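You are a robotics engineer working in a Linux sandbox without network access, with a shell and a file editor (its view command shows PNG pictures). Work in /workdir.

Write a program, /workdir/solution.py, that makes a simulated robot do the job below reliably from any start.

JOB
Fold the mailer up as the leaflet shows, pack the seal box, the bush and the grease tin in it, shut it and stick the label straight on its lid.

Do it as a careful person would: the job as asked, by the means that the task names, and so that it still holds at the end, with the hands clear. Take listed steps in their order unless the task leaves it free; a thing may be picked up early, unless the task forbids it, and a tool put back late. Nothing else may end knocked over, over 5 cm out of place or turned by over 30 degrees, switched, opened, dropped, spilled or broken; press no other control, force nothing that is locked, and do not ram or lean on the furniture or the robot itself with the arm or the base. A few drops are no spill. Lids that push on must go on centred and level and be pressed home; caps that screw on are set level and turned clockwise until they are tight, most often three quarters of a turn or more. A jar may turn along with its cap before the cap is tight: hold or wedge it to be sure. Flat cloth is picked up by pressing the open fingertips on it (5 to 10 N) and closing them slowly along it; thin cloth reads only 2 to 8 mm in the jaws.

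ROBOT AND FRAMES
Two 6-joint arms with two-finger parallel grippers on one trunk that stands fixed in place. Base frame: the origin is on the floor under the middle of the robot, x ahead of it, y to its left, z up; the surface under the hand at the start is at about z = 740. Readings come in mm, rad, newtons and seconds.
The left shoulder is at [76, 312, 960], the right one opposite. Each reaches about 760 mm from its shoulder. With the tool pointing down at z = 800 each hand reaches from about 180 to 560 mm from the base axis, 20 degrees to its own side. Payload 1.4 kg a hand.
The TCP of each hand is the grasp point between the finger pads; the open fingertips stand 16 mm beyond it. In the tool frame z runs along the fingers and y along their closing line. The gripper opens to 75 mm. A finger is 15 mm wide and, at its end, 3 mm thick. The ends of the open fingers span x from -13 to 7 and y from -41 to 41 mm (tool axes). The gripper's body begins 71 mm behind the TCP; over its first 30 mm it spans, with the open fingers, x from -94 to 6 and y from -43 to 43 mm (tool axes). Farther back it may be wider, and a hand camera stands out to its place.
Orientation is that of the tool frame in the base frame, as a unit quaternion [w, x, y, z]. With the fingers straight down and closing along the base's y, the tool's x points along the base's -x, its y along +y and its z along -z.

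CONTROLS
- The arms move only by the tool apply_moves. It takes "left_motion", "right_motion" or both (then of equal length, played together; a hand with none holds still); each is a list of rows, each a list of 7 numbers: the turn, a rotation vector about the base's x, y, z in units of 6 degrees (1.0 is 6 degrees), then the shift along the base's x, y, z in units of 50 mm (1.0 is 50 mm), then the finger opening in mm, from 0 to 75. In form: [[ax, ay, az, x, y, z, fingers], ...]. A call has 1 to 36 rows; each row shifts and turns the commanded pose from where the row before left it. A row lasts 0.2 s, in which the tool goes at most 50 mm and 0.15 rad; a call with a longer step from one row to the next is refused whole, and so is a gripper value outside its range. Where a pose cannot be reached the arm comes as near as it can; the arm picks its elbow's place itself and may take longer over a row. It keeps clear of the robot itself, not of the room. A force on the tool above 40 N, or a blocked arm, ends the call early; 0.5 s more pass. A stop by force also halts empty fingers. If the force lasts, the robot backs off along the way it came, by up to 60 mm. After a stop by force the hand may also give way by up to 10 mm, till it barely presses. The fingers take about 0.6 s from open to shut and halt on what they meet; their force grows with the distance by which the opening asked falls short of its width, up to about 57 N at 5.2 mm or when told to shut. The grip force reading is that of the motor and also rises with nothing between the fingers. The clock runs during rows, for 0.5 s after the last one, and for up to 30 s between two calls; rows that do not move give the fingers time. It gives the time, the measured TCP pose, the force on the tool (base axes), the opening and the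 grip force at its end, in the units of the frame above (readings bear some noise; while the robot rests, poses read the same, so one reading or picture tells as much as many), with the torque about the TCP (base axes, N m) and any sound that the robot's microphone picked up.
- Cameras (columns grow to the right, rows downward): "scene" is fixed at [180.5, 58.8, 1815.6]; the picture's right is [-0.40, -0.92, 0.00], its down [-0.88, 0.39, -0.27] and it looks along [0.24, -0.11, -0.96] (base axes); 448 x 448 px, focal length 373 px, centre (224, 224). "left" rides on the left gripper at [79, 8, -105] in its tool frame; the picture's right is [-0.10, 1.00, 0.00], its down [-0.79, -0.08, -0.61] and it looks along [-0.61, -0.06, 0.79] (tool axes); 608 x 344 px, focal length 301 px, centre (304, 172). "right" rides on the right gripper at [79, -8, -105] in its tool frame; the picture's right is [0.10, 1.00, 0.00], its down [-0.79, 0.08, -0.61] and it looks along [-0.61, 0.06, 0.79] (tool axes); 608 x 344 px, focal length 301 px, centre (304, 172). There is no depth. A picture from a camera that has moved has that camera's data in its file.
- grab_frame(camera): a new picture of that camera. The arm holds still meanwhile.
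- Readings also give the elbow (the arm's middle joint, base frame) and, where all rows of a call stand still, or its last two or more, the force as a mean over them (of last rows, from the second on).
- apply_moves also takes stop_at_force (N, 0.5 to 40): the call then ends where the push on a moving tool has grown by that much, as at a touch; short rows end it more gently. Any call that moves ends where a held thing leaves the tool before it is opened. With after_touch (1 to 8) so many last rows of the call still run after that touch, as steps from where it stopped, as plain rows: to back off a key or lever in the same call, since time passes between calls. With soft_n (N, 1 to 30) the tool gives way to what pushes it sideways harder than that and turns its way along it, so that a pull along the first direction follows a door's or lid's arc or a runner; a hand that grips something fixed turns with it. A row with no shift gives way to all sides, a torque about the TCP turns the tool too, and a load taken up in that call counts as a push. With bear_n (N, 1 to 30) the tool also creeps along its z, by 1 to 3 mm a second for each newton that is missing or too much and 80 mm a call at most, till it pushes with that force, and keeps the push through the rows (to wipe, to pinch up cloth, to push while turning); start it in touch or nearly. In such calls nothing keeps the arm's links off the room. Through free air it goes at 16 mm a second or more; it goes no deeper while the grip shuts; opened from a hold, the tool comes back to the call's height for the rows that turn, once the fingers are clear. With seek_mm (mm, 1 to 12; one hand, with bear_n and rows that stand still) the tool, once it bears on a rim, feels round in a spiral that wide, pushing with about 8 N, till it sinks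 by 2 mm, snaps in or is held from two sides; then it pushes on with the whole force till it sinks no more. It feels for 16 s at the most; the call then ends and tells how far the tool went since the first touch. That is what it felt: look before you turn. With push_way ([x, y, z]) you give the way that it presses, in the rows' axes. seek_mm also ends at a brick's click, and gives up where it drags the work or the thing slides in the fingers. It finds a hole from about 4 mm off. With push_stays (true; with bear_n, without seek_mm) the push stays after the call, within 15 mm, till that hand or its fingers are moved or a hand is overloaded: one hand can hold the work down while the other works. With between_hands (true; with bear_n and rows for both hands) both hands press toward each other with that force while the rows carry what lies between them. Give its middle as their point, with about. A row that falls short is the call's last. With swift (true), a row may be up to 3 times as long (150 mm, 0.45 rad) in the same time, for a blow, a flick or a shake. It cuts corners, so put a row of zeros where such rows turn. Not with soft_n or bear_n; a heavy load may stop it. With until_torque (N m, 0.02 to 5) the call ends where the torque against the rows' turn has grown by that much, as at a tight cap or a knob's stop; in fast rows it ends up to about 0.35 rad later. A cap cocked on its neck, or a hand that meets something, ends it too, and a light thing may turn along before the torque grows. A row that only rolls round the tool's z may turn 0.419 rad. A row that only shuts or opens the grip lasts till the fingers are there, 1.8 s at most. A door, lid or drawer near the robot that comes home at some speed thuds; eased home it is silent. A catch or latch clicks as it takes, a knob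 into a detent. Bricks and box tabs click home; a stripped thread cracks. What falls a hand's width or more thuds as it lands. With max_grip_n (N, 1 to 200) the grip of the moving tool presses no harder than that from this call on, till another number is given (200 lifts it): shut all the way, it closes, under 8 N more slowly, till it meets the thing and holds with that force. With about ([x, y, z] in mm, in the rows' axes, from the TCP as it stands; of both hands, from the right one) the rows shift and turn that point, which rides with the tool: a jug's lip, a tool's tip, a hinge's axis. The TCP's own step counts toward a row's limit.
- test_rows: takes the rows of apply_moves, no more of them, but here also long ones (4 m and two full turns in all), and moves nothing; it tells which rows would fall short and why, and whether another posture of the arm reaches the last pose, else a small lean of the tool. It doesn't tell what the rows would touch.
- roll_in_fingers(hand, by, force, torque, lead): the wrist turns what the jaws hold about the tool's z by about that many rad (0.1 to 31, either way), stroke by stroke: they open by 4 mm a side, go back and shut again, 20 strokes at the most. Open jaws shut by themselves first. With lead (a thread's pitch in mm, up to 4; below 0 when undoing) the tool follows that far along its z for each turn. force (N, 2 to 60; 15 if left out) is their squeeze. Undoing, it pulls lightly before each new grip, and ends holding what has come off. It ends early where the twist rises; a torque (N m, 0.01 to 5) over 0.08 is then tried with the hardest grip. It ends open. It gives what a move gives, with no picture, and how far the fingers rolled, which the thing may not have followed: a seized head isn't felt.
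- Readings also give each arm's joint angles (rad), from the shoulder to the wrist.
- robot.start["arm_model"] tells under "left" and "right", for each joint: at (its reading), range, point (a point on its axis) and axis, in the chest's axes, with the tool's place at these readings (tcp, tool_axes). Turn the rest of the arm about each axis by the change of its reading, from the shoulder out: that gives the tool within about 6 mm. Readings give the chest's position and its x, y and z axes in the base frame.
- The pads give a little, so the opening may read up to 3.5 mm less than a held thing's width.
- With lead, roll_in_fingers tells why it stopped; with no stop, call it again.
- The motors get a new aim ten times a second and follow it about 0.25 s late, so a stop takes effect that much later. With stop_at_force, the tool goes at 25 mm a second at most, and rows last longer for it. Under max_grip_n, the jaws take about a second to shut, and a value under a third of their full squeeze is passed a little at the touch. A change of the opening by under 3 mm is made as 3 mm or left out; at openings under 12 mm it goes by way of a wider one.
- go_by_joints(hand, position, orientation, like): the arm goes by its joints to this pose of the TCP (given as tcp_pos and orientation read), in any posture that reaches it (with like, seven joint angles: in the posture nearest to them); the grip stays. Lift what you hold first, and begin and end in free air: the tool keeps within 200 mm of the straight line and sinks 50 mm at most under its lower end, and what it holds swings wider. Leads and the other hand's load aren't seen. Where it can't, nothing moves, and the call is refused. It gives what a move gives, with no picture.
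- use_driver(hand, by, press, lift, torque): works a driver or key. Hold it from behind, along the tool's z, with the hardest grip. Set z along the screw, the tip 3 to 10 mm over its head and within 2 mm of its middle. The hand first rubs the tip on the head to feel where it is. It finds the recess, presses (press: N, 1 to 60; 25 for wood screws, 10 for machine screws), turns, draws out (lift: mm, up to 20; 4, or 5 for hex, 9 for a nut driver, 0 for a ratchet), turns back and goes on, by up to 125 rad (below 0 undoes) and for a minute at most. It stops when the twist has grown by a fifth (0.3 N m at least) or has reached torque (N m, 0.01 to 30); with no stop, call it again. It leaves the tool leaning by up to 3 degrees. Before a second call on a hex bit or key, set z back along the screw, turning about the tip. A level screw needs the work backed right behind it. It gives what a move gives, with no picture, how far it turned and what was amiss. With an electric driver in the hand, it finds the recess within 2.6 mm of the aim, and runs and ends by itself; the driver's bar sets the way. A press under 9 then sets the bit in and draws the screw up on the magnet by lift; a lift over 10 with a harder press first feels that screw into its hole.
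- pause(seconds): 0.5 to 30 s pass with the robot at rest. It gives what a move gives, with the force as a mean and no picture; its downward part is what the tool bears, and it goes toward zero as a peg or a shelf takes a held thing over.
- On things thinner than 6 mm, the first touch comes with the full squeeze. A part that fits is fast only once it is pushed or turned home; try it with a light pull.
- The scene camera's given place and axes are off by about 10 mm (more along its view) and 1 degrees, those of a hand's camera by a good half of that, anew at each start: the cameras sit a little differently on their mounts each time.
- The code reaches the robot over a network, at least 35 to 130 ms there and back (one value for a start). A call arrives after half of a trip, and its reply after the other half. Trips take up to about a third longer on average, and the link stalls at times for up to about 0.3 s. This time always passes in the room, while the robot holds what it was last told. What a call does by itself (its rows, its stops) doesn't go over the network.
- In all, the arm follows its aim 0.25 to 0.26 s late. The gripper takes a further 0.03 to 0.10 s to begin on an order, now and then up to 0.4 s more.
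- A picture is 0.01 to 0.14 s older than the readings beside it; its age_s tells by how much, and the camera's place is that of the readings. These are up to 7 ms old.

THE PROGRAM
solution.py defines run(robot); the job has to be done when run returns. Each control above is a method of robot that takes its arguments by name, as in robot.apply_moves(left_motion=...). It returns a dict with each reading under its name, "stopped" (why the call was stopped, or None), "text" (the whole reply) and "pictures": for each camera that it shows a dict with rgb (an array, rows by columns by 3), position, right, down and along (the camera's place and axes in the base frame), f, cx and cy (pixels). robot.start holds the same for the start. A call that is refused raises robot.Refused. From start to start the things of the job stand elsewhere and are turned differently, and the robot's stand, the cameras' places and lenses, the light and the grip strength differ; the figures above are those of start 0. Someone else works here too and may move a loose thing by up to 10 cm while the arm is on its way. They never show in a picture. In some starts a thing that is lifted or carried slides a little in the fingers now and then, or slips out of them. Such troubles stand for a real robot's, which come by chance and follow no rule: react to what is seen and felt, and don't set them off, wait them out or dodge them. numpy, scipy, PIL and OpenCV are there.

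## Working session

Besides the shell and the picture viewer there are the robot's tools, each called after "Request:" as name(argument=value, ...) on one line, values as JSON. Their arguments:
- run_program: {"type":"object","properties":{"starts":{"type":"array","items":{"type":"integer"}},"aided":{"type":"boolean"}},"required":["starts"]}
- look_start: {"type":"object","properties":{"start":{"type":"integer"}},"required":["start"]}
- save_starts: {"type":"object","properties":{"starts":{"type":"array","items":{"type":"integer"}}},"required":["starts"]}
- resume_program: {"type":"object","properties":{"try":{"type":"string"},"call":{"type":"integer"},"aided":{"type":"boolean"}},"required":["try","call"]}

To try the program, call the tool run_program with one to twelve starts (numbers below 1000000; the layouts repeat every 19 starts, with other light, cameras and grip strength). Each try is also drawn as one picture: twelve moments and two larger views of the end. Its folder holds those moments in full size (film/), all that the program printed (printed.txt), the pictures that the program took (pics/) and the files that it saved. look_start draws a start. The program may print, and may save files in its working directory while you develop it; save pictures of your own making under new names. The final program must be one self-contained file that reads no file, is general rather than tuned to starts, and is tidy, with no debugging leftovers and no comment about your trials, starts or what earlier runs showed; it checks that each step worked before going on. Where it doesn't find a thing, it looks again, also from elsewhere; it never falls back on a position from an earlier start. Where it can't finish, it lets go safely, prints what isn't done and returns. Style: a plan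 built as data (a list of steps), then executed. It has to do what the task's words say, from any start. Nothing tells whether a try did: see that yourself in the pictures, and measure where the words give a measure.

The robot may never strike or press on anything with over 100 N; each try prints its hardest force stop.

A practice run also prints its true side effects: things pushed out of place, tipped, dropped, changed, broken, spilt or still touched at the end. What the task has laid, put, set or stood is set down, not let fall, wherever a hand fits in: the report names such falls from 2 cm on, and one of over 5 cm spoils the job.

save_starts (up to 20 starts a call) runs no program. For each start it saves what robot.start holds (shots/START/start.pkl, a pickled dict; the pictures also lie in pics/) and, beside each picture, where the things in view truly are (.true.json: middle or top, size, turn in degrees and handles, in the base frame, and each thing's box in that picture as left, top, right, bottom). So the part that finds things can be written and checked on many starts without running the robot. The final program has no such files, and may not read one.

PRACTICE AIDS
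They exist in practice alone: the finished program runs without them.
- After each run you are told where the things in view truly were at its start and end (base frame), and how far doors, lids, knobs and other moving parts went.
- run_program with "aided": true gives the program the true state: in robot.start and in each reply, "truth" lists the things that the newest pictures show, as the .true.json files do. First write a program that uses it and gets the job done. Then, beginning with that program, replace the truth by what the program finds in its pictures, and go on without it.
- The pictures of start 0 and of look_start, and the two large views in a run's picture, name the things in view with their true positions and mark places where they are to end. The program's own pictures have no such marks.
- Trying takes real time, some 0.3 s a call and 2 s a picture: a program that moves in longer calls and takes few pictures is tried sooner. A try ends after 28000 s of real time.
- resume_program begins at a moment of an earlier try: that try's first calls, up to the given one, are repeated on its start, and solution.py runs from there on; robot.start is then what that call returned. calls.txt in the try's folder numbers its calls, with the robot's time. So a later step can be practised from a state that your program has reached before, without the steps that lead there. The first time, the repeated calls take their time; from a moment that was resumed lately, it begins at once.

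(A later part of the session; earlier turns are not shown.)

```bash
cd /workdir; cat dev/src/4_fold.py dev/src/9_plan.py
```

```text
# ---------------------------------------------------------------- moves on the card

def landing(way, height=45):
    """Waypoints that come down on `way` from above and then exert its force."""
    return [raised(way, height), raised(way, 10), raised(way, 0, 6), way._replace(pace=6)]


def hold(cell, side, u, v, head=0, lean=30, grip=60, force=15):
    """Holds the card down on the table with two fingertips."""
    point = (u, v, CARD + 7 * abs(sind(lean)))
    cell.move({side: landing(cell.side(side).way(point, attitude(head, lean), grip, force=-UP * force), 60)})


def let_go(cell, *sides, height=60):
    cell.move({side: [raised(cell.arms[side].goal, 0), raised(cell.arms[side].goal, height)] for side in sides})


def pinch_up(cell, side, edge, head, lean, finger, tilt=35):
    """Bends up an edge that lies flat: one finger pins the card behind the crease, the other lifts the edge."""
    arm, frame, axes = cell.arms[side], cell.side(side), attitude(head, lean, 2.5 * finger)
    out = axes[:, 1] * finger
    middle = vec(*edge, 2 + 7 * abs(sind(lean))) + out * (3.5 - 37.5)
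    cell.move({side: [raised(frame.way(middle, axes, 75), 60), raised(frame.way(middle, axes, 75), 14, 20)]}, still=1)
    frame = cell.aim(side)
    press = frame.way(middle, axes, 75, force=-25 * UP)
    press = press._replace(load=np.r_[press.load[:3], np.cross(frame.turn @ -out * 0.018, press.load[:3])])
    cell.move({side: landing(press)[1:]}, still=1, grip_force=10)
    cell.move({side: [press._replace(grip=0)]})
    pin = middle + UP - out * 35
    for angle in np.linspace(0, tilt, 5):
        way = frame.way(pin, attitude(head, lean, -angle * finger), arm.width, -finger, -25 * UP, 15 if angle else 0.8)
        cell.move({side: [way._replace(grip=0)]})
        if arm.width < 64 - angle / 4:
            break
    clear = frame.way(pin + 14 * UP, attitude(head, lean, -0.8 * angle * finger), 75, -finger, pace=15)
    cell.move({side: [way._replace(grip=75)] * 3 + [way._replace(grip=75, load=np.zeros(6)), clear, raised(clear, 60)]},
              grip_force=200)
    return angle == tilt


def radial(angle):
    """The way out along the back wall at this angle, and the way in which it folds further."""
    return vec(0, cosd(angle), sind(angle)), vec(0, -sind(angle), cosd(angle))


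def lift_back_wall(cell, side, peak=108):
    """Raises the back wall and lid by a finger's pad, slid under a wing like a spatula."""
    frame, start = cell.side(side), cell.mailer.folds["back wall"]

    def spatula(angle, depth=28, drop=0, push=0):
        axes = rx(np.interp(angle, (45, 108), (0, 45))) @ attitude(-90, 12, -58)
        out, on = radial(angle)
        point = vec(129, 54, 1.5) + 112 * out - drop * on + depth * axes[:, 2]
        return frame.way(point, axes, 75, -1, on * push, 12)

    hold(cell, -side, 64, -24, lean=35, grip=50, force=18)
    entry = spatula(start, -25, 12)
    cell.move({side: [raised(entry, 50), entry, spatula(start, 25, 8)]})
    cell.move({side: [spatula(angle, min(56, 28 + 1.5 * (angle - start)), push=min(1.5, (angle - start) / 15))
                      for angle in np.linspace(start, peak, 12)]})
    cell.move({side: [spatula(angle, 56) for angle in np.linspace(peak, 45, 8)] + [spatula(45, -30, 12)]})
    cell.move({side: [frame.shifted(cell.arms[side].goal, 30, -60, 30)]})
    let_go(cell, -side)


def blend(angle, table):
    """The tool's attitude at this angle, from rows of angle, head, lean and tilt."""
    angles, *columns = zip(*table)
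    return attitude(*(np.interp(angle, angles, column) for column in columns))


def behind(point, inward, axes, gap=0):
    """Where the shut fingers' end is when it stands `gap` off the card's outer face at `point`."""
    return point - inward * (gap + CARD / 2 + np.abs(inward @ axes[:, :2]) @ (7, 3))


def sweep(cell, side, pusher, start, end, push, most, step=14):
    """Pushes a flap round, raising or easing the push by what the soft arm is behind or ahead."""
    angle, last, stalls = start, start, 0
    while stalls < 3:
        goal = min(end, max(last, angle + step))
        cell.move({side: [pusher(a, push=push) for a in np.linspace(last, goal, 3)[1:]]})
        way = pusher(goal, push=1)
        lag = (way.tip - cell.arms[side].pose()[0]) @ unit(way.load[:3]) + 0.4 * push
        angle = goal - lag / ((way.tip - pusher(goal - 1).tip) @ unit(way.load[:3]))
        if goal == end and lag < 2:
            break
        stalls += (goal < last + 2) * (1.5 if push == most else 0.5)
        last, push = goal, np.clip(push + 0.17 * lag, 0.3, most)
    return angle


def dwell(cell, side, seconds):
    cell.move({side: [cell.arms[side].goal]}, still=int(5 * seconds))


def ease_back(pusher, reached, rest, gap):
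    """Waypoints that follow a flap back to where it rests, and leave it."""
    return [pusher(angle) for angle in np.linspace(reached - 6, min(rest, reached - 6), 6)] + [pusher(min(rest, reached - 6), gap)]


def crease_back_wall(cell, side, peak=142):
    """Pushes the leaning back wall and lid over forward, so that they stand upright when let go."""
    frame, start = cell.side(side), cell.mailer.folds["back wall"]

    def pusher(angle, gap=0, push=0):
        axes = attitude(-90, np.interp(angle, (45, 85), (14, 0)), -50)
        out, on = radial(angle)
        if angle < 90:
            point = vec(129, 61 + 17 * cosd(angle), 1.5) + 135 * out + 84 * axes[:, 2]
        else:
            point = vec(65, 61, 1.5) + 81 * out - 2 * on
        return frame.way(point - gap * on, axes, 0, force=on * push, pace=14)

    hold(cell, -side, 178, 0, grip=75)
    entry = pusher(start, 14)
    outside = frame.shifted(entry, 95, -10, 10)
    cell.move({side: [frame.shifted(outside, 25, -110, 80), raised(outside, 20), outside, entry]})
    cell.move({side: [pusher(angle, push=(angle - 40) / 40) for angle in np.linspace(start, 110, 9)]})
    reached = sweep(cell, side, pusher, 110, peak, 2.5, 5)
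    dwell(cell, side, 14)
    ways = ease_back(pusher, reached, 70, 14)
    cell.move({side: ways + [frame.shifted(ways[-1], 110, 0, 30)]})
    let_go(cell, -side)


def crease_front_wall(cell, side, peak=128, tilt=27):
    """Scoops up the front wall's raised edge with a pad and pushes the wall over, so that it stands when let go."""
    frame, start = cell.side(side), cell.mailer.folds["front wall"]
    bite = np.clip((58.5 * sind(start) - 4) / cosd(tilt), 3, 10)

    def pusher(angle, gap=0, push=0):
        axes = attitude(0, np.interp(angle, (40, 110), (26, 40)), tilt)
        edge, inward = frame.spot("front wall", 40, -112.5, {"front wall": angle})
        edge, out = edge - inward * CARD / 2, vec(0, -cosd(angle), sind(angle))
        slant, depth = max(0, 90 - tilt - angle), np.interp(angle, (15, 35, 63, 100), (bite, bite - 2, bite + 2, 14))
        point = edge + depth * rx(tilt) @ -UP + gap * axes[:, 1] if slant else edge - depth * out - gap * inward
        return frame.way(point * (1, 1, 0) + UP * max(point[2], 4), axes, 30, 1,
                         push * (inward - out * 0.6 * np.tan(np.radians(slant))), 12)

    hold(cell, -side, 28, 25, -8, 40, 36, 22)
    cell.move({side: [raised(pusher(start, 12), 70), raised(pusher(start, 12), 18, 20)]}, still=1)
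    frame = cell.aim(side)
    entry, touch = pusher(start, 12), pusher(start)
    cell.move({side: [entry._replace(pace=6), frame.pushing(entry, 0, 0, -1.5), frame.pushing(touch, 0, 0, -1.5),
                      frame.pushing(touch, 0, 4, -1), frame.pushing(touch, 0, 4, 0), pusher(start, push=3.5)]})
    reached = sweep(cell, side, pusher, start, peak, 3.5, 7)
    dwell(cell, side, 14)
    ways = ease_back(pusher, reached, 72, 10)
    cell.move({side: ways + [raised(ways[-1], 60)]})
    let_go(cell, -side)


EAR_SWEEPS = {"back": (1, [(0, -78, 5, -50), (50, -105, 12, -50), (100, -118, 28, -50), (125, -120, 30, -40), (170, -108, 30, -22)]),
              "front": (-1, [(50, 30, 40, 30), (85, 15, 46, 8), (170, 15, 46, 0)])}


def crease_ear(cell, side, end, peak=170):
    """Pushes an ear round until it nearly lies against its wall, so that it stays square when let go."""
    frame, (sign, attitudes) = cell.side(side), EAR_SWEEPS[end]
    ear, wall = end + " ear", end + " wall"
    start = frame.folds[ear]

    def pusher(angle, gap=0, push=0):
        axes = blend(angle, attitudes)
        standing = np.interp(angle, (start, start + 25, 100, 170), (frame.folds[wall], 83, 83, 62))
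        point, inward = frame.spot(ear, 123, 77 * sign, {ear: angle, wall: standing})
        return frame.way(behind(point, inward, axes, gap), axes, 0, force=inward * push, pace=14)

    hold(cell, -side, 30, 0, 0, 38, 44, 20)
    entry = pusher(start, 12)
    outside = frame.shifted(entry, 32, 0, 5)
    cell.move({side: [frame.shifted(outside, 25, -15 - 15 * sign, 70), outside, entry]})
    reached = sweep(cell, side, pusher, start, peak, 1.2, 4, 22)
    dwell(cell, side, 3)
    ways = ease_back(pusher, reached, 90, 10)
    cell.move({side: ways + [frame.shifted(ways[-1], 25, -10 - 10 * sign, 60)]})
    let_go(cell, -side)


def wall_grasp(frame, wall, grip=0, tilt=0, back=0, push=0):
    """The pose that holds the front wall at this angle, with the mailer tipped back by `tilt`."""
    hinge, axes = vec(0, 54, 0), rx(90 - wall - tilt) @ attitude(0, 33)
    point = hinge + rx(-tilt) @ (frame.spot("front wall", 40, -88, {"front wall": wall})[0] - hinge)
    return frame.way(point - back * axes[:, 2], axes, grip, force=-UP * push, pace=40 if back else 12)


def take_front_wall(cell, side):
    frame = cell.side(side)
    wall = frame.folds["front wall"]
    cell.move({side: [wall_grasp(frame, wall, 46, back=60), wall_grasp(frame, wall, 46)]})
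    cell.move({side: [wall_grasp(frame, wall)]}, still=5, grip_force=15)


def hold_front_wall(cell, side):
    take_front_wall(cell, side)
    cell.move({side: [wall_grasp(cell.side(side), 87, push=14)]})


def free_front_wall(cell, side):
    frame = cell.side(side)
    cell.move({side: [wall_grasp(frame, 87, 46)] * 4 + [wall_grasp(frame, 87, 46, back=70)]}, grip_force=200)


def press_ears(cell, side, force=9):
    """Stands the front and back walls upright: the fingers' sloping edges press on two ears and draw them in."""
    frame, axes = cell.side(side), attitude(180, -46)

    def presser(share, push=0):
        tops = [frame.spot(f"{end} ear", 126, 100.8 * sign, {f"{end} wall": 91 * share + frame.folds[f"{end} wall"] * (1 - share)})[0]
                for end, sign in (("front", -1), ("back", 1))]
        return np.mean(tops, 0) + vec(-13, 0, 5), tops[1][1] - tops[0][1] - 4, -UP * push

    def way(share, push=0):
        point, grip, force = presser(share, push)
        return frame.way(point, axes, np.clip(grip - max(0, presser(0)[1] - 75), 13, 75), force=force, pace=6)

    cell.move({side: [raised(way(0), 70), raised(way(0), 25, 20)]}, True, True, still=1)
    frame = cell.aim(side)
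    cell.move({side: [raised(way(0), 12, 10), way(0), way(0, force)] + [way(share, force) for share in np.linspace(0, 1, 9)]})


ROLL_ATTITUDES = [(20, -90, 10, -55), (90, -90, 20, -42), (135, -90, 28, -25), (180, -90, 28, -8), (240, -90, 28, 0)]


def side_pusher(frame):
    """The angle of a side wall's far end, and the poses in which a finger leads it up and over the ears."""
    outer = frame.folds["outer wall"]
    start = outer + frame.folds["wall top"] + frame.folds["inner wall"]

    def pusher(angle, gap=0, push=0):
        axes = blend(angle, ROLL_ATTITUDES)
        up = np.interp(angle, (start, max(start + 93 - outer, 125)), (outer, 92))
        folds = {"outer wall": up, "wall top": (angle - up) / 2, "inner wall": (angle - up) / 2}
        point, inward = frame.spot("inner wall", np.interp(angle, (50, 100), (212.4, 195)), -6, folds)
        point = (point - inward * (CARD / 2 + gap) + axes[:, 2] * np.interp(angle, (45, 100), (14, 0))
                 - axes[:, 1] * np.interp(angle, (45, 135, 200), (5, 3, 0)))
        point[2] = max(point[2] + np.interp(angle, (135, 180), (0, 3)), 3)
        return frame.way(point, axes, np.interp(angle, (110, 175, 200, 235, 270), (0, 70, 70, 33, 10)), 1, inward * push, 14)

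    return max(start, 8), pusher


def clear_wing(cell, side):
    """Pushes a lid wing back, out of the way of the side wall."""
    frame = cell.side(side)
    edge = frame.spot("lid wing", 129, 178, {"back wall": 90})[0]
    near, far = (frame.way((118, v, 116), attitude(-90, 25, -50), 0, pace=15) for v in (edge[1] - 32, 72))
    cell.move({side: [frame.shifted(near, 30, -10, 25, pace=40), near, far, far, frame.shifted(near, 60, 0, 15)]})


def raise_side(cell, side, peak=125):
    """Half raises a side wall: one hand tips the mailer back so that a finger of the other gets under it."""
    frame, holder = cell.side(side), cell.side(-side)
    start, pusher = side_pusher(frame)
    entry, wall = pusher(start), frame.folds["front wall"]
    outside = frame.shifted(entry, 32, 0, 0)
    cell.clicked = False
    take_front_wall(cell, -side)
    if cell.mailer.walled:
        cell.move({-side: [wall_grasp(holder, wall, push=8)]})
        clear_wing(cell, side)
    cell.move({side: [raised(outside, 70), raised(outside, 15)]})
    cell.move({-side: [wall_grasp(holder, wall, tilt=tilt) for tilt in (8, 16)]})
    cell.move({side: [frame.pushing(way, 0, 0, -1.5) for way in (outside, entry)]})
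    cell.move({-side: [wall_grasp(holder, wall, tilt=8), raised(wall_grasp(holder, wall), -5, 8), wall_grasp(holder, 87, push=14)]})
    reached = sweep(cell, side, pusher, start, peak, 1, 4, 20)
    dwell(cell, side, 3)
    ways = ease_back(pusher, reached, 55, 15)
    cell.move({side: ways + [raised(ways[-1], 50)]})
    free_front_wall(cell, -side)


def astride(frame, height, grip, push=0, pace=8):
    return frame.way((87 - max(0, grip / 2 - 5), -6, height), attitude(-90, 28), grip, force=-UP * push, pace=pace)


def roll_side(cell, side):
    """Rolls a half-raised side wall over the ears, and latches it."""
    frame, first = cell.side(side), -side not in cell.mailer.walled
    start, pusher = side_pusher(frame)
    (press_ears if first else hold_front_wall)(cell, -side)
    if side in cell.mailer.walled:
        over = frame.shifted(astride(frame, 40, 44), 12, 0, 0, pace=12)
        cell.move({side: [raised(over, 60), over]})
    else:
        if first:
            clear_wing(cell, side)
        cell.move({side: [raised(pusher(start, 14), 40), pusher(start, 14)]})
        sweep(cell, side, pusher, start, 215, 1, 4, 20)
        cell.move({side: [pusher(225, push=2), pusher(238, push=1.5)]})
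    latch_side(cell, side, frame)
    let_go(cell, side, height=70)
    (let_go if first else free_front_wall)(cell, -side)


def latch_side(cell, side, frame):
    """Squeezes the inner wall's tabs across the floor, then draws them down into their slots with a light grip."""
    way = partial(astride, frame)
    for height, force in ((10, 28), (30, 9), (18, 45), (30, 11), (18, 57), (30, 13)):
        cell.move({side: [way(height, 28, 5 * (height < 20)), way(height, 28)]}, grip_force=200)
        cell.move({side: [way(height, 0)]}, still=5, grip_force=force)
        if height > 10:
            low = way(max(10, height - 10), 0, 1.8 * min(force, 9), 3)
            cell.move({side: [way(height, 0)] * 2 + [low]}, still=1, grip_force=min(force, 10))
        cell.move({side: [cell.arms[side].goal._replace(grip=22, load=np.zeros(6))]}, still=1, grip_force=200)
        if cell.clicked:
            break




# ---------------------------------------------------------------- the plan

# A step: its action with the arguments for each way to do it, the angles at which it usually leaves the creases
# that it turns, the test that it has worked, and what to rehearse for it where that is not the action itself.
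Step = namedtuple("Step", "title action ways creases check sketch", defaults=(None,))
EITHER = (RIGHT, LEFT)


def fold(title, least, creases, action, sides, *arguments):
    """A step that has worked if the first of its creases is seen at `least` degrees or more."""
    return Step(title, action, [(side, *arguments) for side in sides], creases,
                lambda cell: cell.mailer.folds[next(iter(creases))] >= least)


def ear_step(side, end):
    ear = f"{NAME[side]} {end} ear"
    return fold(f"fold the {ear} in", 78, {ear: 96, end + " wall": 66}, crease_ear, [side], end)


def wall_steps(side):
    outer, top, inner, wing = (f"{NAME[side]} {panel}" for panel in ("outer wall", "wall top", "inner wall", "lid wing"))
    return [fold(f"raise the {outer}", 35, {outer: 50, top: 8, inner: 1, wing: 0, "front wall": 72 if side == RIGHT else 88},
                 raise_side, [side]),
            Step(f"roll the {inner} in", roll_side, [(side,)], {**rolled_in(side), wing: 0, "front wall": 88, "back wall": 88},
                 lambda cell: cell.clicked and side in cell.mailer.walled)]


PLAN = [
    fold("bend the back wall up", 6, {"back wall": 12, "right back ear": 2, "left back ear": 2},
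         pinch_up, EITHER, (96, 110.3), -6, 3, -1),
    fold("lift the back wall", 32, {"back wall": 40, "right lid wing": 5, "left lid wing": 5}, lift_back_wall, EITHER[::-1]),
    fold("crease the back wall", 55, {"back wall": 78}, crease_back_wall, EITHER[::-1]),
    fold("bend the front wall up", 7, {"front wall": 11}, pinch_up, EITHER, (50, -112.5), 3, 3, 1, 25),
    fold("crease the front wall", 55, {"front wall": 78}, crease_front_wall, EITHER),
    *(ear_step(side, end) for side in EITHER for end in ("back", "front")),
    *wall_steps(RIGHT),
    *wall_steps(LEFT),
    *(Step(f"pack the {name}", pack, [(name,)], {}, partial(packed, name=name), put_in) for name in PARTS),
    *(fold(f"fold the {name} lid wing in", 80, {name + " lid wing": 90}, crease_wing, [side])
      for side, name in NAME.items()),
    fold("fold the tuck flap in", 60, {"tuck flap": 68, "lid": -14}, crease_tuck, EITHER),
    fold("shut the lid", 85, {"lid": 90, "tuck flap": 89}, shut_lid, EITHER),
    Step("stick the label on", stick_label, [()], {}, labelled, sketch_label),
]


def look_round(cell):
    """Calibrates the arms, finds the job's things and maps the table."""
    views = calibrate(cell)
    cell.label = spot_label(views)
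    cell.parts = {name: spot_part(name, views) for name in PARTS}
    missing = [name for name, place in [("label", cell.label), *cell.parts.items()] if place is None]
    if missing:
        raise Trouble(f"the {missing[0]} is not to be seen")
    cell.table = Table(views, np.concatenate([cell.mailer.surface(10)[:, :2]]
                                             + [part_rim(*part) for part in cell.parts.items()]), cell.label)


def back_off(cell):
    """Puts back a part that is held, lets go of the card, and draws the hands clear."""
    if cell.held_part:
        side, name, grasp = cell.held_part
        travel(cell, side, raised(grasp._replace(grip=0), 40))
        set_down(cell, side, grasp, 30)
        cell.parts[name] = vec(*grasp.tip[:2], np.degrees(np.arctan2(grasp.axes[1, 0], grasp.axes[0, 0])))
    for side, arm in cell.arms.items():
        loose = Way(*arm.pose(), 0 if cell.holds(side) else min(arm.width + 18, 75), pace=15)
        retreats = [loose._replace(tip=withdrawn(loose, back).tip + (ahead, 0, up))
                    for back, ahead, up in ((45, 0, 45), (20, 10, 70), (0, 30, 70), (0, 30, 30))]
        if loose.tip[2] < TABLE + 190:
            with suppress(Trouble):
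                cell.move({side: [loose] * 3 + [max(retreats, key=lambda way: min(arm.room(way), 8))]},
                          grip_force=None if cell.holds(side) else 200)


def attempt(cell, steps):
    """Does the first of these steps and tells whether it has worked."""
    step = steps[0]
    try:
        step.action(cell, *make_room(cell, steps))
    except Trouble as trouble:
        print(f"{step.title}: {trouble}")
        back_off(cell)
    cell.look(step.creases)
    return step.check(cell)


def carry_out(cell, plan, done):
    """Goes through the plan, adding to `done`. A step that fails is tried again, after the one before if need be."""
    failures = Counter()
    while len(done) < len(plan):
        step = plan[len(done)]
        if attempt(cell, plan[len(done):]):
            done.append(step)
            continue
        failures[step.title] += 1
        if failures[step.title] == 4:
            raise Trouble(f"four tries to {step.title} have failed")
        if done and set(list(done[-1].creases)[:1]) & set(step.creases) and not done[-1].check(cell):
            done.pop()


def run(robot):
    cell, done = Cell(robot), []
    try:
        look_round(cell)
        rehearse(cell, PLAN)
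        carry_out(cell, PLAN, done)
    except Trouble as trouble:
        print(f"Stopped: {trouble}. Not done: {'; '.join(step.title for step in PLAN[len(done):])}.")
        with suppress(Trouble):
            back_off(cell)
    with suppress(Trouble):
        cell.park(RIGHT, LEFT)
```

```bash
cd /workdir; cat dev/src/3_cell.py dev/src/6_pack.py
```

```text
# ---------------------------------------------------------------- the robot and what it knows

class Side:
    """Turns poses given for the mailer's right side into waypoints for its right or left side."""

    def __init__(self, mailer, sign):
        self.origin, self.sign = mailer.origin, sign
        self.turn = mailer.axes * (sign, 1, 1)
        self.folds = {name.replace(NAME[sign] + " ", ""): angle for name, angle in mailer.folds.items()}

    def spot(self, panel, u, v, folds=()):
        """Where a point of the blank is with these creases changed, and the way that its inner face looks."""
        folds = {**self.folds, **dict(folds)}
        axes, shifts = Mailer((0, 0, 0), {name: folds.get(name.replace("right ", ""), 0) for name in PANELS}).frames()
        number = list(PANELS).index(panel if panel in PANELS else "right " + panel)
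        return axes[number] @ vec(u, v, 0) + shifts[number] - UP * TABLE, axes[number][:, 2]

    def way(self, point, axes, grip, finger=0, force=(0, 0, 0), pace=40):
        """Puts the end of a pad (finger +1 or -1, by the tool's y) or the middle (0) at `point`, pushing there."""
        offset = self.turn @ axes[:, 1] * finger * grip / 2
        force = self.turn @ vec(*force)
        return Way(self.origin + self.turn @ vec(*point) - offset, self.turn @ axes * (1, self.sign, 1),
                   grip, np.r_[force, np.cross(offset / 1000, force)], pace)

    def pushing(self, way, *force):
        return way._replace(load=np.r_[self.turn @ vec(*force), 0, 0, 0], pace=6)

    def shifted(self, way, *shift, pace=30):
        return way._replace(tip=way.tip + self.turn @ vec(*shift), load=np.zeros(6), pace=pace)


def raised(way, height, pace=40):
    return way._replace(tip=way.tip + UP * height, load=np.zeros(6), pace=pace)


def parked(side):
    return Way(vec(290, -380 * side, 930), attitude(180), 0)


class Cell:
    """The robot, its arms, and the latest knowledge of the mailer and the table."""

    def __init__(self, robot):
        self.robot = robot
        self.arms = {side: Arm(side, robot.start) for side in NAME}
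        self.mailer = Mailer((340, 0, -90))
        self.table = self.label = self.held_part = self.held_label = None
        self.parts, self.needs, self.keep_clear = {}, {}, np.zeros((0, 3))
        self.clicked = False

    def side(self, sign):
        return Side(self.mailer, sign)

    def move(self, paths, by_joints=False, free=False, still=0, grip_force=None):
        """Takes the hands along their waypoints together; `free` says that they end touching nothing."""
        samples = {side: self.arms[side].sample(ways, by_joints) for side, ways in paths.items()}
        count = max(map(len, samples.values())) + still
        for side, path in samples.items():
            if min(joint_margin(joints) for joints, _, _ in path) < 0:
                raise Trouble(f"the {NAME[side]} hand cannot reach there")
            path += path[-1:] * (count - len(path))
        options = {"max_grip_n": grip_force} if grip_force else {}
        done = 0
        while done < count:
            done += self.play({side: path[done:done + 36] for side, path in samples.items()}, options)
        for side, ways in paths.items():
            self.arms[side].goal = ways[-1]
            if free:
                self.arms[side].trim()

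    def play(self, paths, options):
        """Plays samples and tells how many were done.

        Card that slips from between the fingers only delays them, and a hand that presses too hard presses anew with less.
        """
        fault = self.send({NAME[side] + "_motion": [self.arms[side].row(*row) for row in path]
                           for side, path in paths.items()}, options)
        if not fault:
            return 36
        stop = re.search(r"row (\d+) \((\w+) hand\).*(left the tool|passed its limit)", fault)
        done, overloaded = int(stop[1]) if stop else 0, {}
        for side, arm in self.arms.items():
            if stop and stop[2] == arm.name and "limit" in stop[3]:
                overloaded[side] = paths[side][:done][-1] if side in paths else (arm.aim, arm.goal.grip, arm.load)
            if side in paths or arm.name in fault:
                arm.restart()
        for side, (joints, grip, load) in overloaded.items():
            self.arms[side].most_force = 0.75 * min(self.arms[side].most_force, norm(load[:3]))
            if self.arms[side].most_force < 7:
                raise Trouble(fault)
            self.play({side: [(joints, grip, load * share) for share in np.linspace(0, 1, 8)]}, options)
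        if not stop:
            raise Trouble(fault)
        return done

    def send(self, motions, options):
        """Gives the robot these rows. Returns what went wrong, if anything did."""
        try:
            reply = self.robot.apply_moves(**motions, **options)
            fault = reply["stopped"] or ("out of reach" in reply["text"] and "an arm fell short")
        except self.robot.Refused as refusal:
            reply, fault = self.robot.pause(seconds=0.5), str(refusal)
        self.clicked |= "click" in reply["text"]
        for arm in self.arms.values():
            arm.read(reply)
        return fault

    def hands(self):
        return [part @ axes.T + tip for arm in self.arms.values()
                for tip, axes in [arm.pose()] for part in hand_parts(arm.width)]

    def view(self, side):
        arm = self.arms[side]
        picture = self.robot.grab_frame(camera=arm.name)["pictures"][arm.name]
        place, axes = arm.camera(arm.joints, arm.gravity(arm.joints), arm.errors)
        view = View(picture, place, axes, [part for part in self.hands() if norm(part.mean(0) - place) > 40] + [TRUNK])
        view.side, view.joints, view.torques = side, arm.joints, arm.gravity(arm.joints)
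        return view

    def scene_view(self):
        picture = self.robot.grab_frame(camera="scene")["pictures"]["scene"]
        axes = np.c_[picture["right"], picture["down"], picture["along"]]
        return View(picture, vec(*picture["position"]), axes, self.hands() + [TRUNK])

    def home(self):
        """Takes the hands to where their cameras overlook the mailer from its front corners."""
        frame = Mailer(self.mailer.place.clip((340, -120, -105), (460, 120, -75)))
        self.move({side: [Side(frame, side).way((150, -85, 215), attitude(-35, 20), 75 * (not self.holds(side)))]
                   for side in NAME}, True, True)
        for arm in self.arms.values():
            arm.most_force = 30

    def abreast(self, side):
        """The pose from which a hand's camera overlooks the mailer from its side."""
        ways = [self.side(side).way((165, v, 180), attitude(head, 28), 75 * (not self.holds(side)))
                for v in (0, -25, 30, -50, 60, -85, 90) for head in (-10, 15, -30)]
        return max(ways, key=lambda way: min(self.arms[side].room(way), 15))

    def holds(self, side):
        return bool(self.held_label and side == RIGHT or self.held_part and side == self.held_part[0])

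    def look(self, creases=(), shift=0):
        """Finds the mailer anew. It may have been shifted by this much and its creases turned to these angles, or not."""
        self.home()
        views = [self.view(side) for side in NAME]
        self.move({side: [self.abreast(side)] for side in NAME}, True, True)
        views += [self.view(side) for side in NAME]
        old = self.mailer.folds
        ranges = {name: (min(old[name], angle) - 15, max(old[name] + 6, angle + 15)) for name, angle in dict(creases).items()}
        guesses = [self.mailer.changed(shift, creases), self.mailer]
        guesses += [guess.changed(folds={"floor": guess.folds["back wall"]})
                    for guess in guesses if 3 < guess.folds["back wall"] < 25]
        mailer, share = track(guesses, views, ranges)
        if share < 0.75:
            wide = views + [self.scene_view()]
            mailer, share = track(guesses + [search_place(guess, wide, (120, 120, 30)) for guess in guesses], views, ranges)
        if share < 0.4:
            raise Trouble("the mailer is not to be made out")
        self.mailer = mailer.changed(folds={"floor": 0})

    def look_closely(self, side, creases=()):
        """A view from where this hand is, and the mailer as it shows there."""
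        view = self.view(side)
        return view, refine(self.mailer, [view], creases, (24, 12, 6, 3))

    def aim(self, side, creases=()):
        """Looks from close by. Returns the mailer's side, shifted by what this hand is off by here."""
        view, seen = self.look_closely(side, creases)
        tip = self.arms[side].pose()[0]
        true_tip = view.place + view.axes @ view.read[1].T @ (tip - view.read[0])
        self.mailer = Mailer(self.mailer.place, seen.folds)
        frame = Side(seen, side)
        frame.origin = frame.origin + tip - true_tip
        return frame

    def check_grip(self, side, name):
        if abs(self.arms[side].width - PARTS[name].width) > 10:
            self.held_part = None
            raise Trouble(f"the {name} is not in the fingers")

    def park(self, *sides):
        self.move({side: [parked(side)] for side in sides}, True, True)


# ---------------------------------------------------------------- calibration

def calibration_poses(arm, mailer, count):
    """Poses, as unlike each other as can be, from which the hand's camera sees the blank."""
    random, poses = np.random.default_rng(0), []
    for _ in range(4000):
        axes = attitude(random.uniform(30, 330), random.uniform(-30, 25), random.uniform(-35, 35))
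        sight = axes @ vec(-0.4, 0, 0.92)
        target = mailer.origin + mailer.axes @ vec(random.uniform(-50, 50), random.uniform(0, 80), 0)
        way = Way(target - sight * random.uniform(240, 380) + axes @ (TIP - arm.camera_place), axes, 75)
        points = hand_points(way)
        if (sight[2] < -0.75 and points[:, 2].min() > TABLE + 105 and 215 < points[:, 0].min()
                and points[:, 0].max() < 560 and joint_margin(arm.joints_for(way.tip, axes)) > 0.15):
            poses.append(way)
        if len(poses) == 120:
            break
    postures = np.array([arm.joints_for(way.tip, way.axes) for way in poses]) * (1, 1, 1, 1.5, 1.5, 0.7)
    picks = [np.argmin(norm(postures - postures.mean(0)))]
    while len(picks) < count:
        picks.append(np.argmax(norm(postures[:, None] - postures[picks]).min(1)))
    return [poses[k] for k in picks[:1] + sorted(picks[1:], key=lambda k: postures[k, 5])]


def fit_errors(cell, sights, fingers):
    """Fits both arms' errors and the blank's place to the camera poses and fingertips seen so far."""
    arms, start = list(cell.arms.values()), cell.mailer

    def misfit(x):
        mailer, parts = start.changed(x[36:]), [x[36:] / (50, 50, 20)]
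        for arm, errors in zip(arms, x[:36].reshape(2, 18)):
            parts.append((errors - ERROR_MEAN) / ERROR_SPREAD)
            for view, place, axes, weight in (sight for sight in sights if sight[0].side == arm.side):
                camera = arm.camera(view.joints, view.torques, errors)
                parts.append(weight @ np.r_[mailer.axes.T @ (camera[0] - mailer.origin) - place,
                                            turn_of(mailer.axes.T @ camera[1] @ axes.T) * 3.5])
            if arm.side in fingers:
                points, found, across = fingers[arm.side]
                parts.append(((sights[0][0].project(points, *arm.mount(errors)) - found) * across).sum(1))
        return np.concatenate(parts)

    x = least_squares(misfit, np.r_[arms[0].errors, arms[1].errors, 0, 0, 0], loss="soft_l1", f_scale=2,
                      x_scale=np.r_[ERROR_SPREAD, ERROR_SPREAD, 3, 3, 1], max_nfev=8).x
    cell.mailer = start.changed(x[36:])
    for arm, errors in zip(arms, x[:36].reshape(2, 18)):
        arm.errors = errors
        arm.goal = Way(*arm.pose(arm.aim), arm.goal.grip)
    return np.sqrt(np.mean(misfit(x) ** 2))


def calibrate(cell):
    """Learns each arm's errors from pictures of the flat blank and of the fingertips. Returns the pictures."""
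    cell.park(RIGHT, LEFT)
    views = [cell.scene_view()] + survey(cell)
    cell.mailer = search_place(Mailer((340, 0, -90)), views, (180, 260, 54))
    sights, fingers = [], {}
    for side, arm in cell.arms.items():
        own = []
        for way in calibration_poses(arm, cell.mailer, 8):
            cell.move({side: [way]}, True, True, still=1)
            view = cell.view(side)
            own.append(view)
            weight = locate_camera(cell.mailer, view)
            if weight is not None:
                back = cell.mailer.axes.T
                sights.append((view, back @ (view.place - cell.mailer.origin), back @ view.axes,
                               weight @ np.kron(np.eye(2), back.T)))
                fit_errors(cell, sights, fingers)
        if sum(view.side == side for view, *_ in sights) < 5:
            raise Trouble(f"the {arm.name} camera does not see the blank's outline")
        fingers[side] = locate_fingers(arm, own)
        misfit = fit_errors(cell, sights, fingers)
        cell.park(side)
        views += own
    if misfit > 2.5:
        raise Trouble("the pictures of the blank do not agree")
    for view in views[1:]:
        arm = cell.arms[view.side]
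        view.place, view.axes = arm.camera(view.joints, view.torques, arm.errors)
    return views[1:]


def lookouts(side):
    return [Way(vec(x, -y * side, z), attitude(180, lean), 0)
            for x, y, z, lean in ((250, 480, 920, -12), (250, 300, 900, -18), (330, 150, 930, 0), (400, 380, 940, 0))]


def survey(cell):
    """Pictures of the table to either side, near and far."""
    views = []
    for right, left in zip(lookouts(RIGHT), lookouts(LEFT)):
        cell.move({RIGHT: [right], LEFT: [left]}, True, True, still=1)
        views += [cell.view(side) for side in NAME]
    cell.park(RIGHT, LEFT)
    return views




# ---------------------------------------------------------------- the parts

def column(points, top):
    return np.concatenate([np.c_[points, np.full(len(points), TABLE + z)] for z in np.linspace(4, top, 2 + int(top) // 25)])


def part_rim(name, place):
    """Points round a part's footprint."""
    if name != "seal box":
        return ring(place, PARTS[name].size[1] / 2)
    return place[:2] + (ring(vec(0, 0), 50).clip((-35, -23), (35, 23)) @ rz(place[2])[:2, :2].T)


def obstacles(cell, without=None):
    """Points on the mailer and the loose parts."""
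    loose = [column(part_rim(name, place), 18) for name, place in cell.parts.items() if name != without]
    card = cell.mailer.surface(10)
    return np.concatenate(loose + [card[card[:, 2] > TABLE + 6]])


def grasp_at(name, place, heading, lean, tilt=0):
    opening = PARTS[name].width + 22
    height = 3.5 + 7 * abs(sind(lean)) + 0.4 * opening * abs(sind(tilt))
    return Way(vec(*place[:2], TABLE + height), attitude(heading, lean, tilt), opening, pace=12)


def choose_grasp(cell, name, leans, tilts=(0,)):
    """The hand and the heading, lean and tilt with which it takes a part most freely; None if there is no room."""
    place, points, options = cell.parts[name], obstacles(cell, name), []
    headings = place[2] % 180 + vec(0, 180) if name == "seal box" else np.arange(45, 316, 15)
    side = LEFT if place[1] > -60 else RIGHT
    for pose in product(headings, leans, tilts):
        grasp = grasp_at(name, place, *pose)
        room = min(cell.arms[side].room(grasp), cell.arms[side].room(raised(grasp, 45)), 3 * hand_gap(grasp, points),
                   2 * cell.table.gap(hand_points(grasp)))
        options.append((min(room, 30) - 0.02 * abs(pose[0] - 195) - 0.05 * abs(pose[1] - 20) - abs(pose[2]), room, pose))
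    _, room, pose = max(options)
    return (side, pose) if room > 6 else None


def look_at_part(cell, name, side, pose):
    """Looks at a part from as steeply above as the arm allows. Tells whether it still lies where it did."""
    place, (heading, lean, tilt) = cell.parts[name], pose
    hovers = [withdrawn(grasp_at(name, place, heading, angle, slant), 85)
              for slant in (tilt, 2 * tilt) for angle in np.linspace(min(lean, 0), lean, 4)]
    travel(cell, side, max(hovers, key=lambda way: min(cell.arms[side].room(way), 10)))
    seen = spot_part(name, [cell.view(side)])
    cell.parts[name] = find_part(cell, name) if seen is None else seen
    return seen is not None and norm(seen[:2] - place[:2]) < 25 and (name != "seal box" or abs(wrap(seen[2] - place[2], 180)) < 12)


def travel(cell, side, way):
    """Takes a hand to a pose in free air, over or round what is in its way."""
    arm, points = cell.arms[side], np.r_[obstacles(cell), hand_points(cell.arms[-side].goal)]
    porch = cell.side(side).way((215, -35, 135), attitude(-90, 25), arm.goal.grip)
    routes = [[way], [raised(arm.goal, 60), raised(way, 60), way], [porch, way],
              [raised(arm.goal, 60), porch, raised(way, 60), way], [raised(arm.goal, 150), raised(way, 150), way]]

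    def risk(route):
        path = [Way(*arm.pose(joints), grip) for joints, grip, _ in arm.sample(route, True)]
        return sum(max(0, 20 - min(hand_gap(step, points), cell.table.gap(cloud), cloud[:, 2].min() - TABLE)) ** 2
                   + 1e5 * (arm.room(step) < 1) + 1 for step in path for cloud in [hand_points(step)])

    cell.move({side: min(routes, key=risk)}, True, True, still=1)


def find_part(cell, name):
    """Looks for a part all over the table."""
    for side in LEFT, RIGHT:
        for way in lookouts(side)[::-1]:
            if hand_gap(way, obstacles(cell)) > 45:
                travel(cell, side, way)
                place = spot_part(name, [cell.view(side)])
                if place is not None:
                    return place
    raise Trouble(f"the {name} is not to be seen")


def pick(cell, name, leans, tilts=(0,)):
    """Takes a part off the table. Returns the hand and its heading, lean and tilt."""
    for _ in range(4):
        choice = choose_grasp(cell, name, leans, tilts)
        if choice is None:
            raise Trouble(f"there is no room to take the {name}")
        cell.park(-choice[0])
        if look_at_part(cell, name, *choice):
            break
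    else:
        raise Trouble(f"the {name} does not lie still")
    side, (heading, lean, tilt) = choice
    place = cell.parts[name]
    heading += wrap(place[2] - heading, 180) * (name == "seal box")
    grasp = grasp_at(name, place, heading, lean, tilt)
    cell.move({side: [raised(grasp, 30, 20)]}, free=True)
    cell.move({side: [raised(grasp, 28), grasp]}, still=1)
    cell.move({side: [grasp._replace(grip=0)]}, still=8, grip_force=PARTS[name].force)
    cell.move({side: [raised(grasp._replace(grip=0), 35, 12)]}, free=True)
    cell.check_grip(side, name)
    cell.held_part = side, name, grasp
    del cell.parts[name]
    return side, (heading, lean, tilt)


def set_down(cell, side, way, height):
    """Lowers what a hand holds from this height till it stands, lets go and rises again."""
    arm = cell.arms[side]
    held = way._replace(grip=0)
    cell.move({side: [raised(held, height, 20)]}, free=True)
    cell.move({side: [raised(held, height - 2), raised(held, 12, 10), raised(held, -2, 4)]}, still=1)
    cell.held_part = None
    loose = raised(way, -1, 10)._replace(grip=arm.width + 9)
    cell.move({side: [loose] * 4 + [raised(loose, 25, 10), raised(loose, height + 15, 20)]}, grip_force=200)


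def put_in(cell, name, side=LEFT):
    """Sets the held part down in its place in the mailer."""
    part = PARTS[name]
    height = grasp_at(name, (0, 0), 0, part.lean).tip[2] - TABLE + CARD

    def target(frame, v=part.place[1]):
        return frame.way((part.place[0] * frame.sign, v, height), attitude(-90, part.lean), 0)

    travel(cell, side, raised(target(cell.side(side), -25), 125))
    cell.check_grip(side, name)
    set_down(cell, side, target(cell.aim(side)), 78)


def distance_to(spots, points):
    return norm(spots[:, None, :2] - points[:, :2]).min(1, initial=500)


def move_aside(cell, name):
    """Moves a part to where it is out of the way and easy to take for packing."""
    side, (_, lean, tilt) = pick(cell, name, range(-55, 51, 15), (0, -7, 7, -11, 11))
    arm, spots = cell.arms[side], block(np.arange(260, 561, 20), -side * np.arange(160, 581, 20), (TABLE,))
    rooms = np.min([distance_to(spots, cell.keep_clear) - 55, distance_to(spots, obstacles(cell)) - 60,
                    cell.table.gap(spots[:, None]) - 55, cell.table.behind_edge(spots) - 60], 0)
    merits, options = rooms.clip(max=30) - 0.03 * norm(spots[:, :2] - (430, -330 * side)), []
    for k, heading in product(np.argsort(-merits)[:120], 180 - side * vec(0, 25)):
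        room = min(arm.room(raised(grasp_at(name, spots[k], heading, *pose), height))
                   for pose in ((lean, tilt), (PARTS[name].lean, 0)) for height in (0, 60))
        options.append((merits[k] + 3 * min(room, 20), *spots[k, :2], heading))
    place = vec(*max(options)[1:])
    way = grasp_at(name, place, place[2], lean, tilt)._replace(grip=0)
    travel(cell, side, raised(way, 40, 25))
    cell.check_grip(side, name)
    set_down(cell, side, way, 30)
    cell.parts[name] = place


def pack(cell, name):
    leans = (PARTS[name].lean,)
    if choose_grasp(cell, name, leans) is None:
        move_aside(cell, name)
    put_in(cell, name, pick(cell, name, leans)[0])


def packed(cell, name):
    """Whether the part is seen in the mailer."""
    if name in cell.parts:
        return False
    cell.park(RIGHT)
    ways = [cell.side(LEFT).way(point, attitude(head, lean), 75)
            for lean in (0, 12, 24) for point, head in (((-10, -15, 140), -90), ((20, -15, 150), -35))]
    for way in [way for way in ways if cell.arms[LEFT].room(way) > 8][:3]:
        travel(cell, LEFT, way)
        place = spot_part(name, [cell.view(LEFT)])
        if place is not None:
            break
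    else:
        place = find_part(cell, name)
    if (np.abs((vec(*place[:2], TABLE) - cell.mailer.origin) @ cell.mailer.axes) > (85, 55, 1)).any():
        cell.parts[name] = place
    return name not in cell.parts
```

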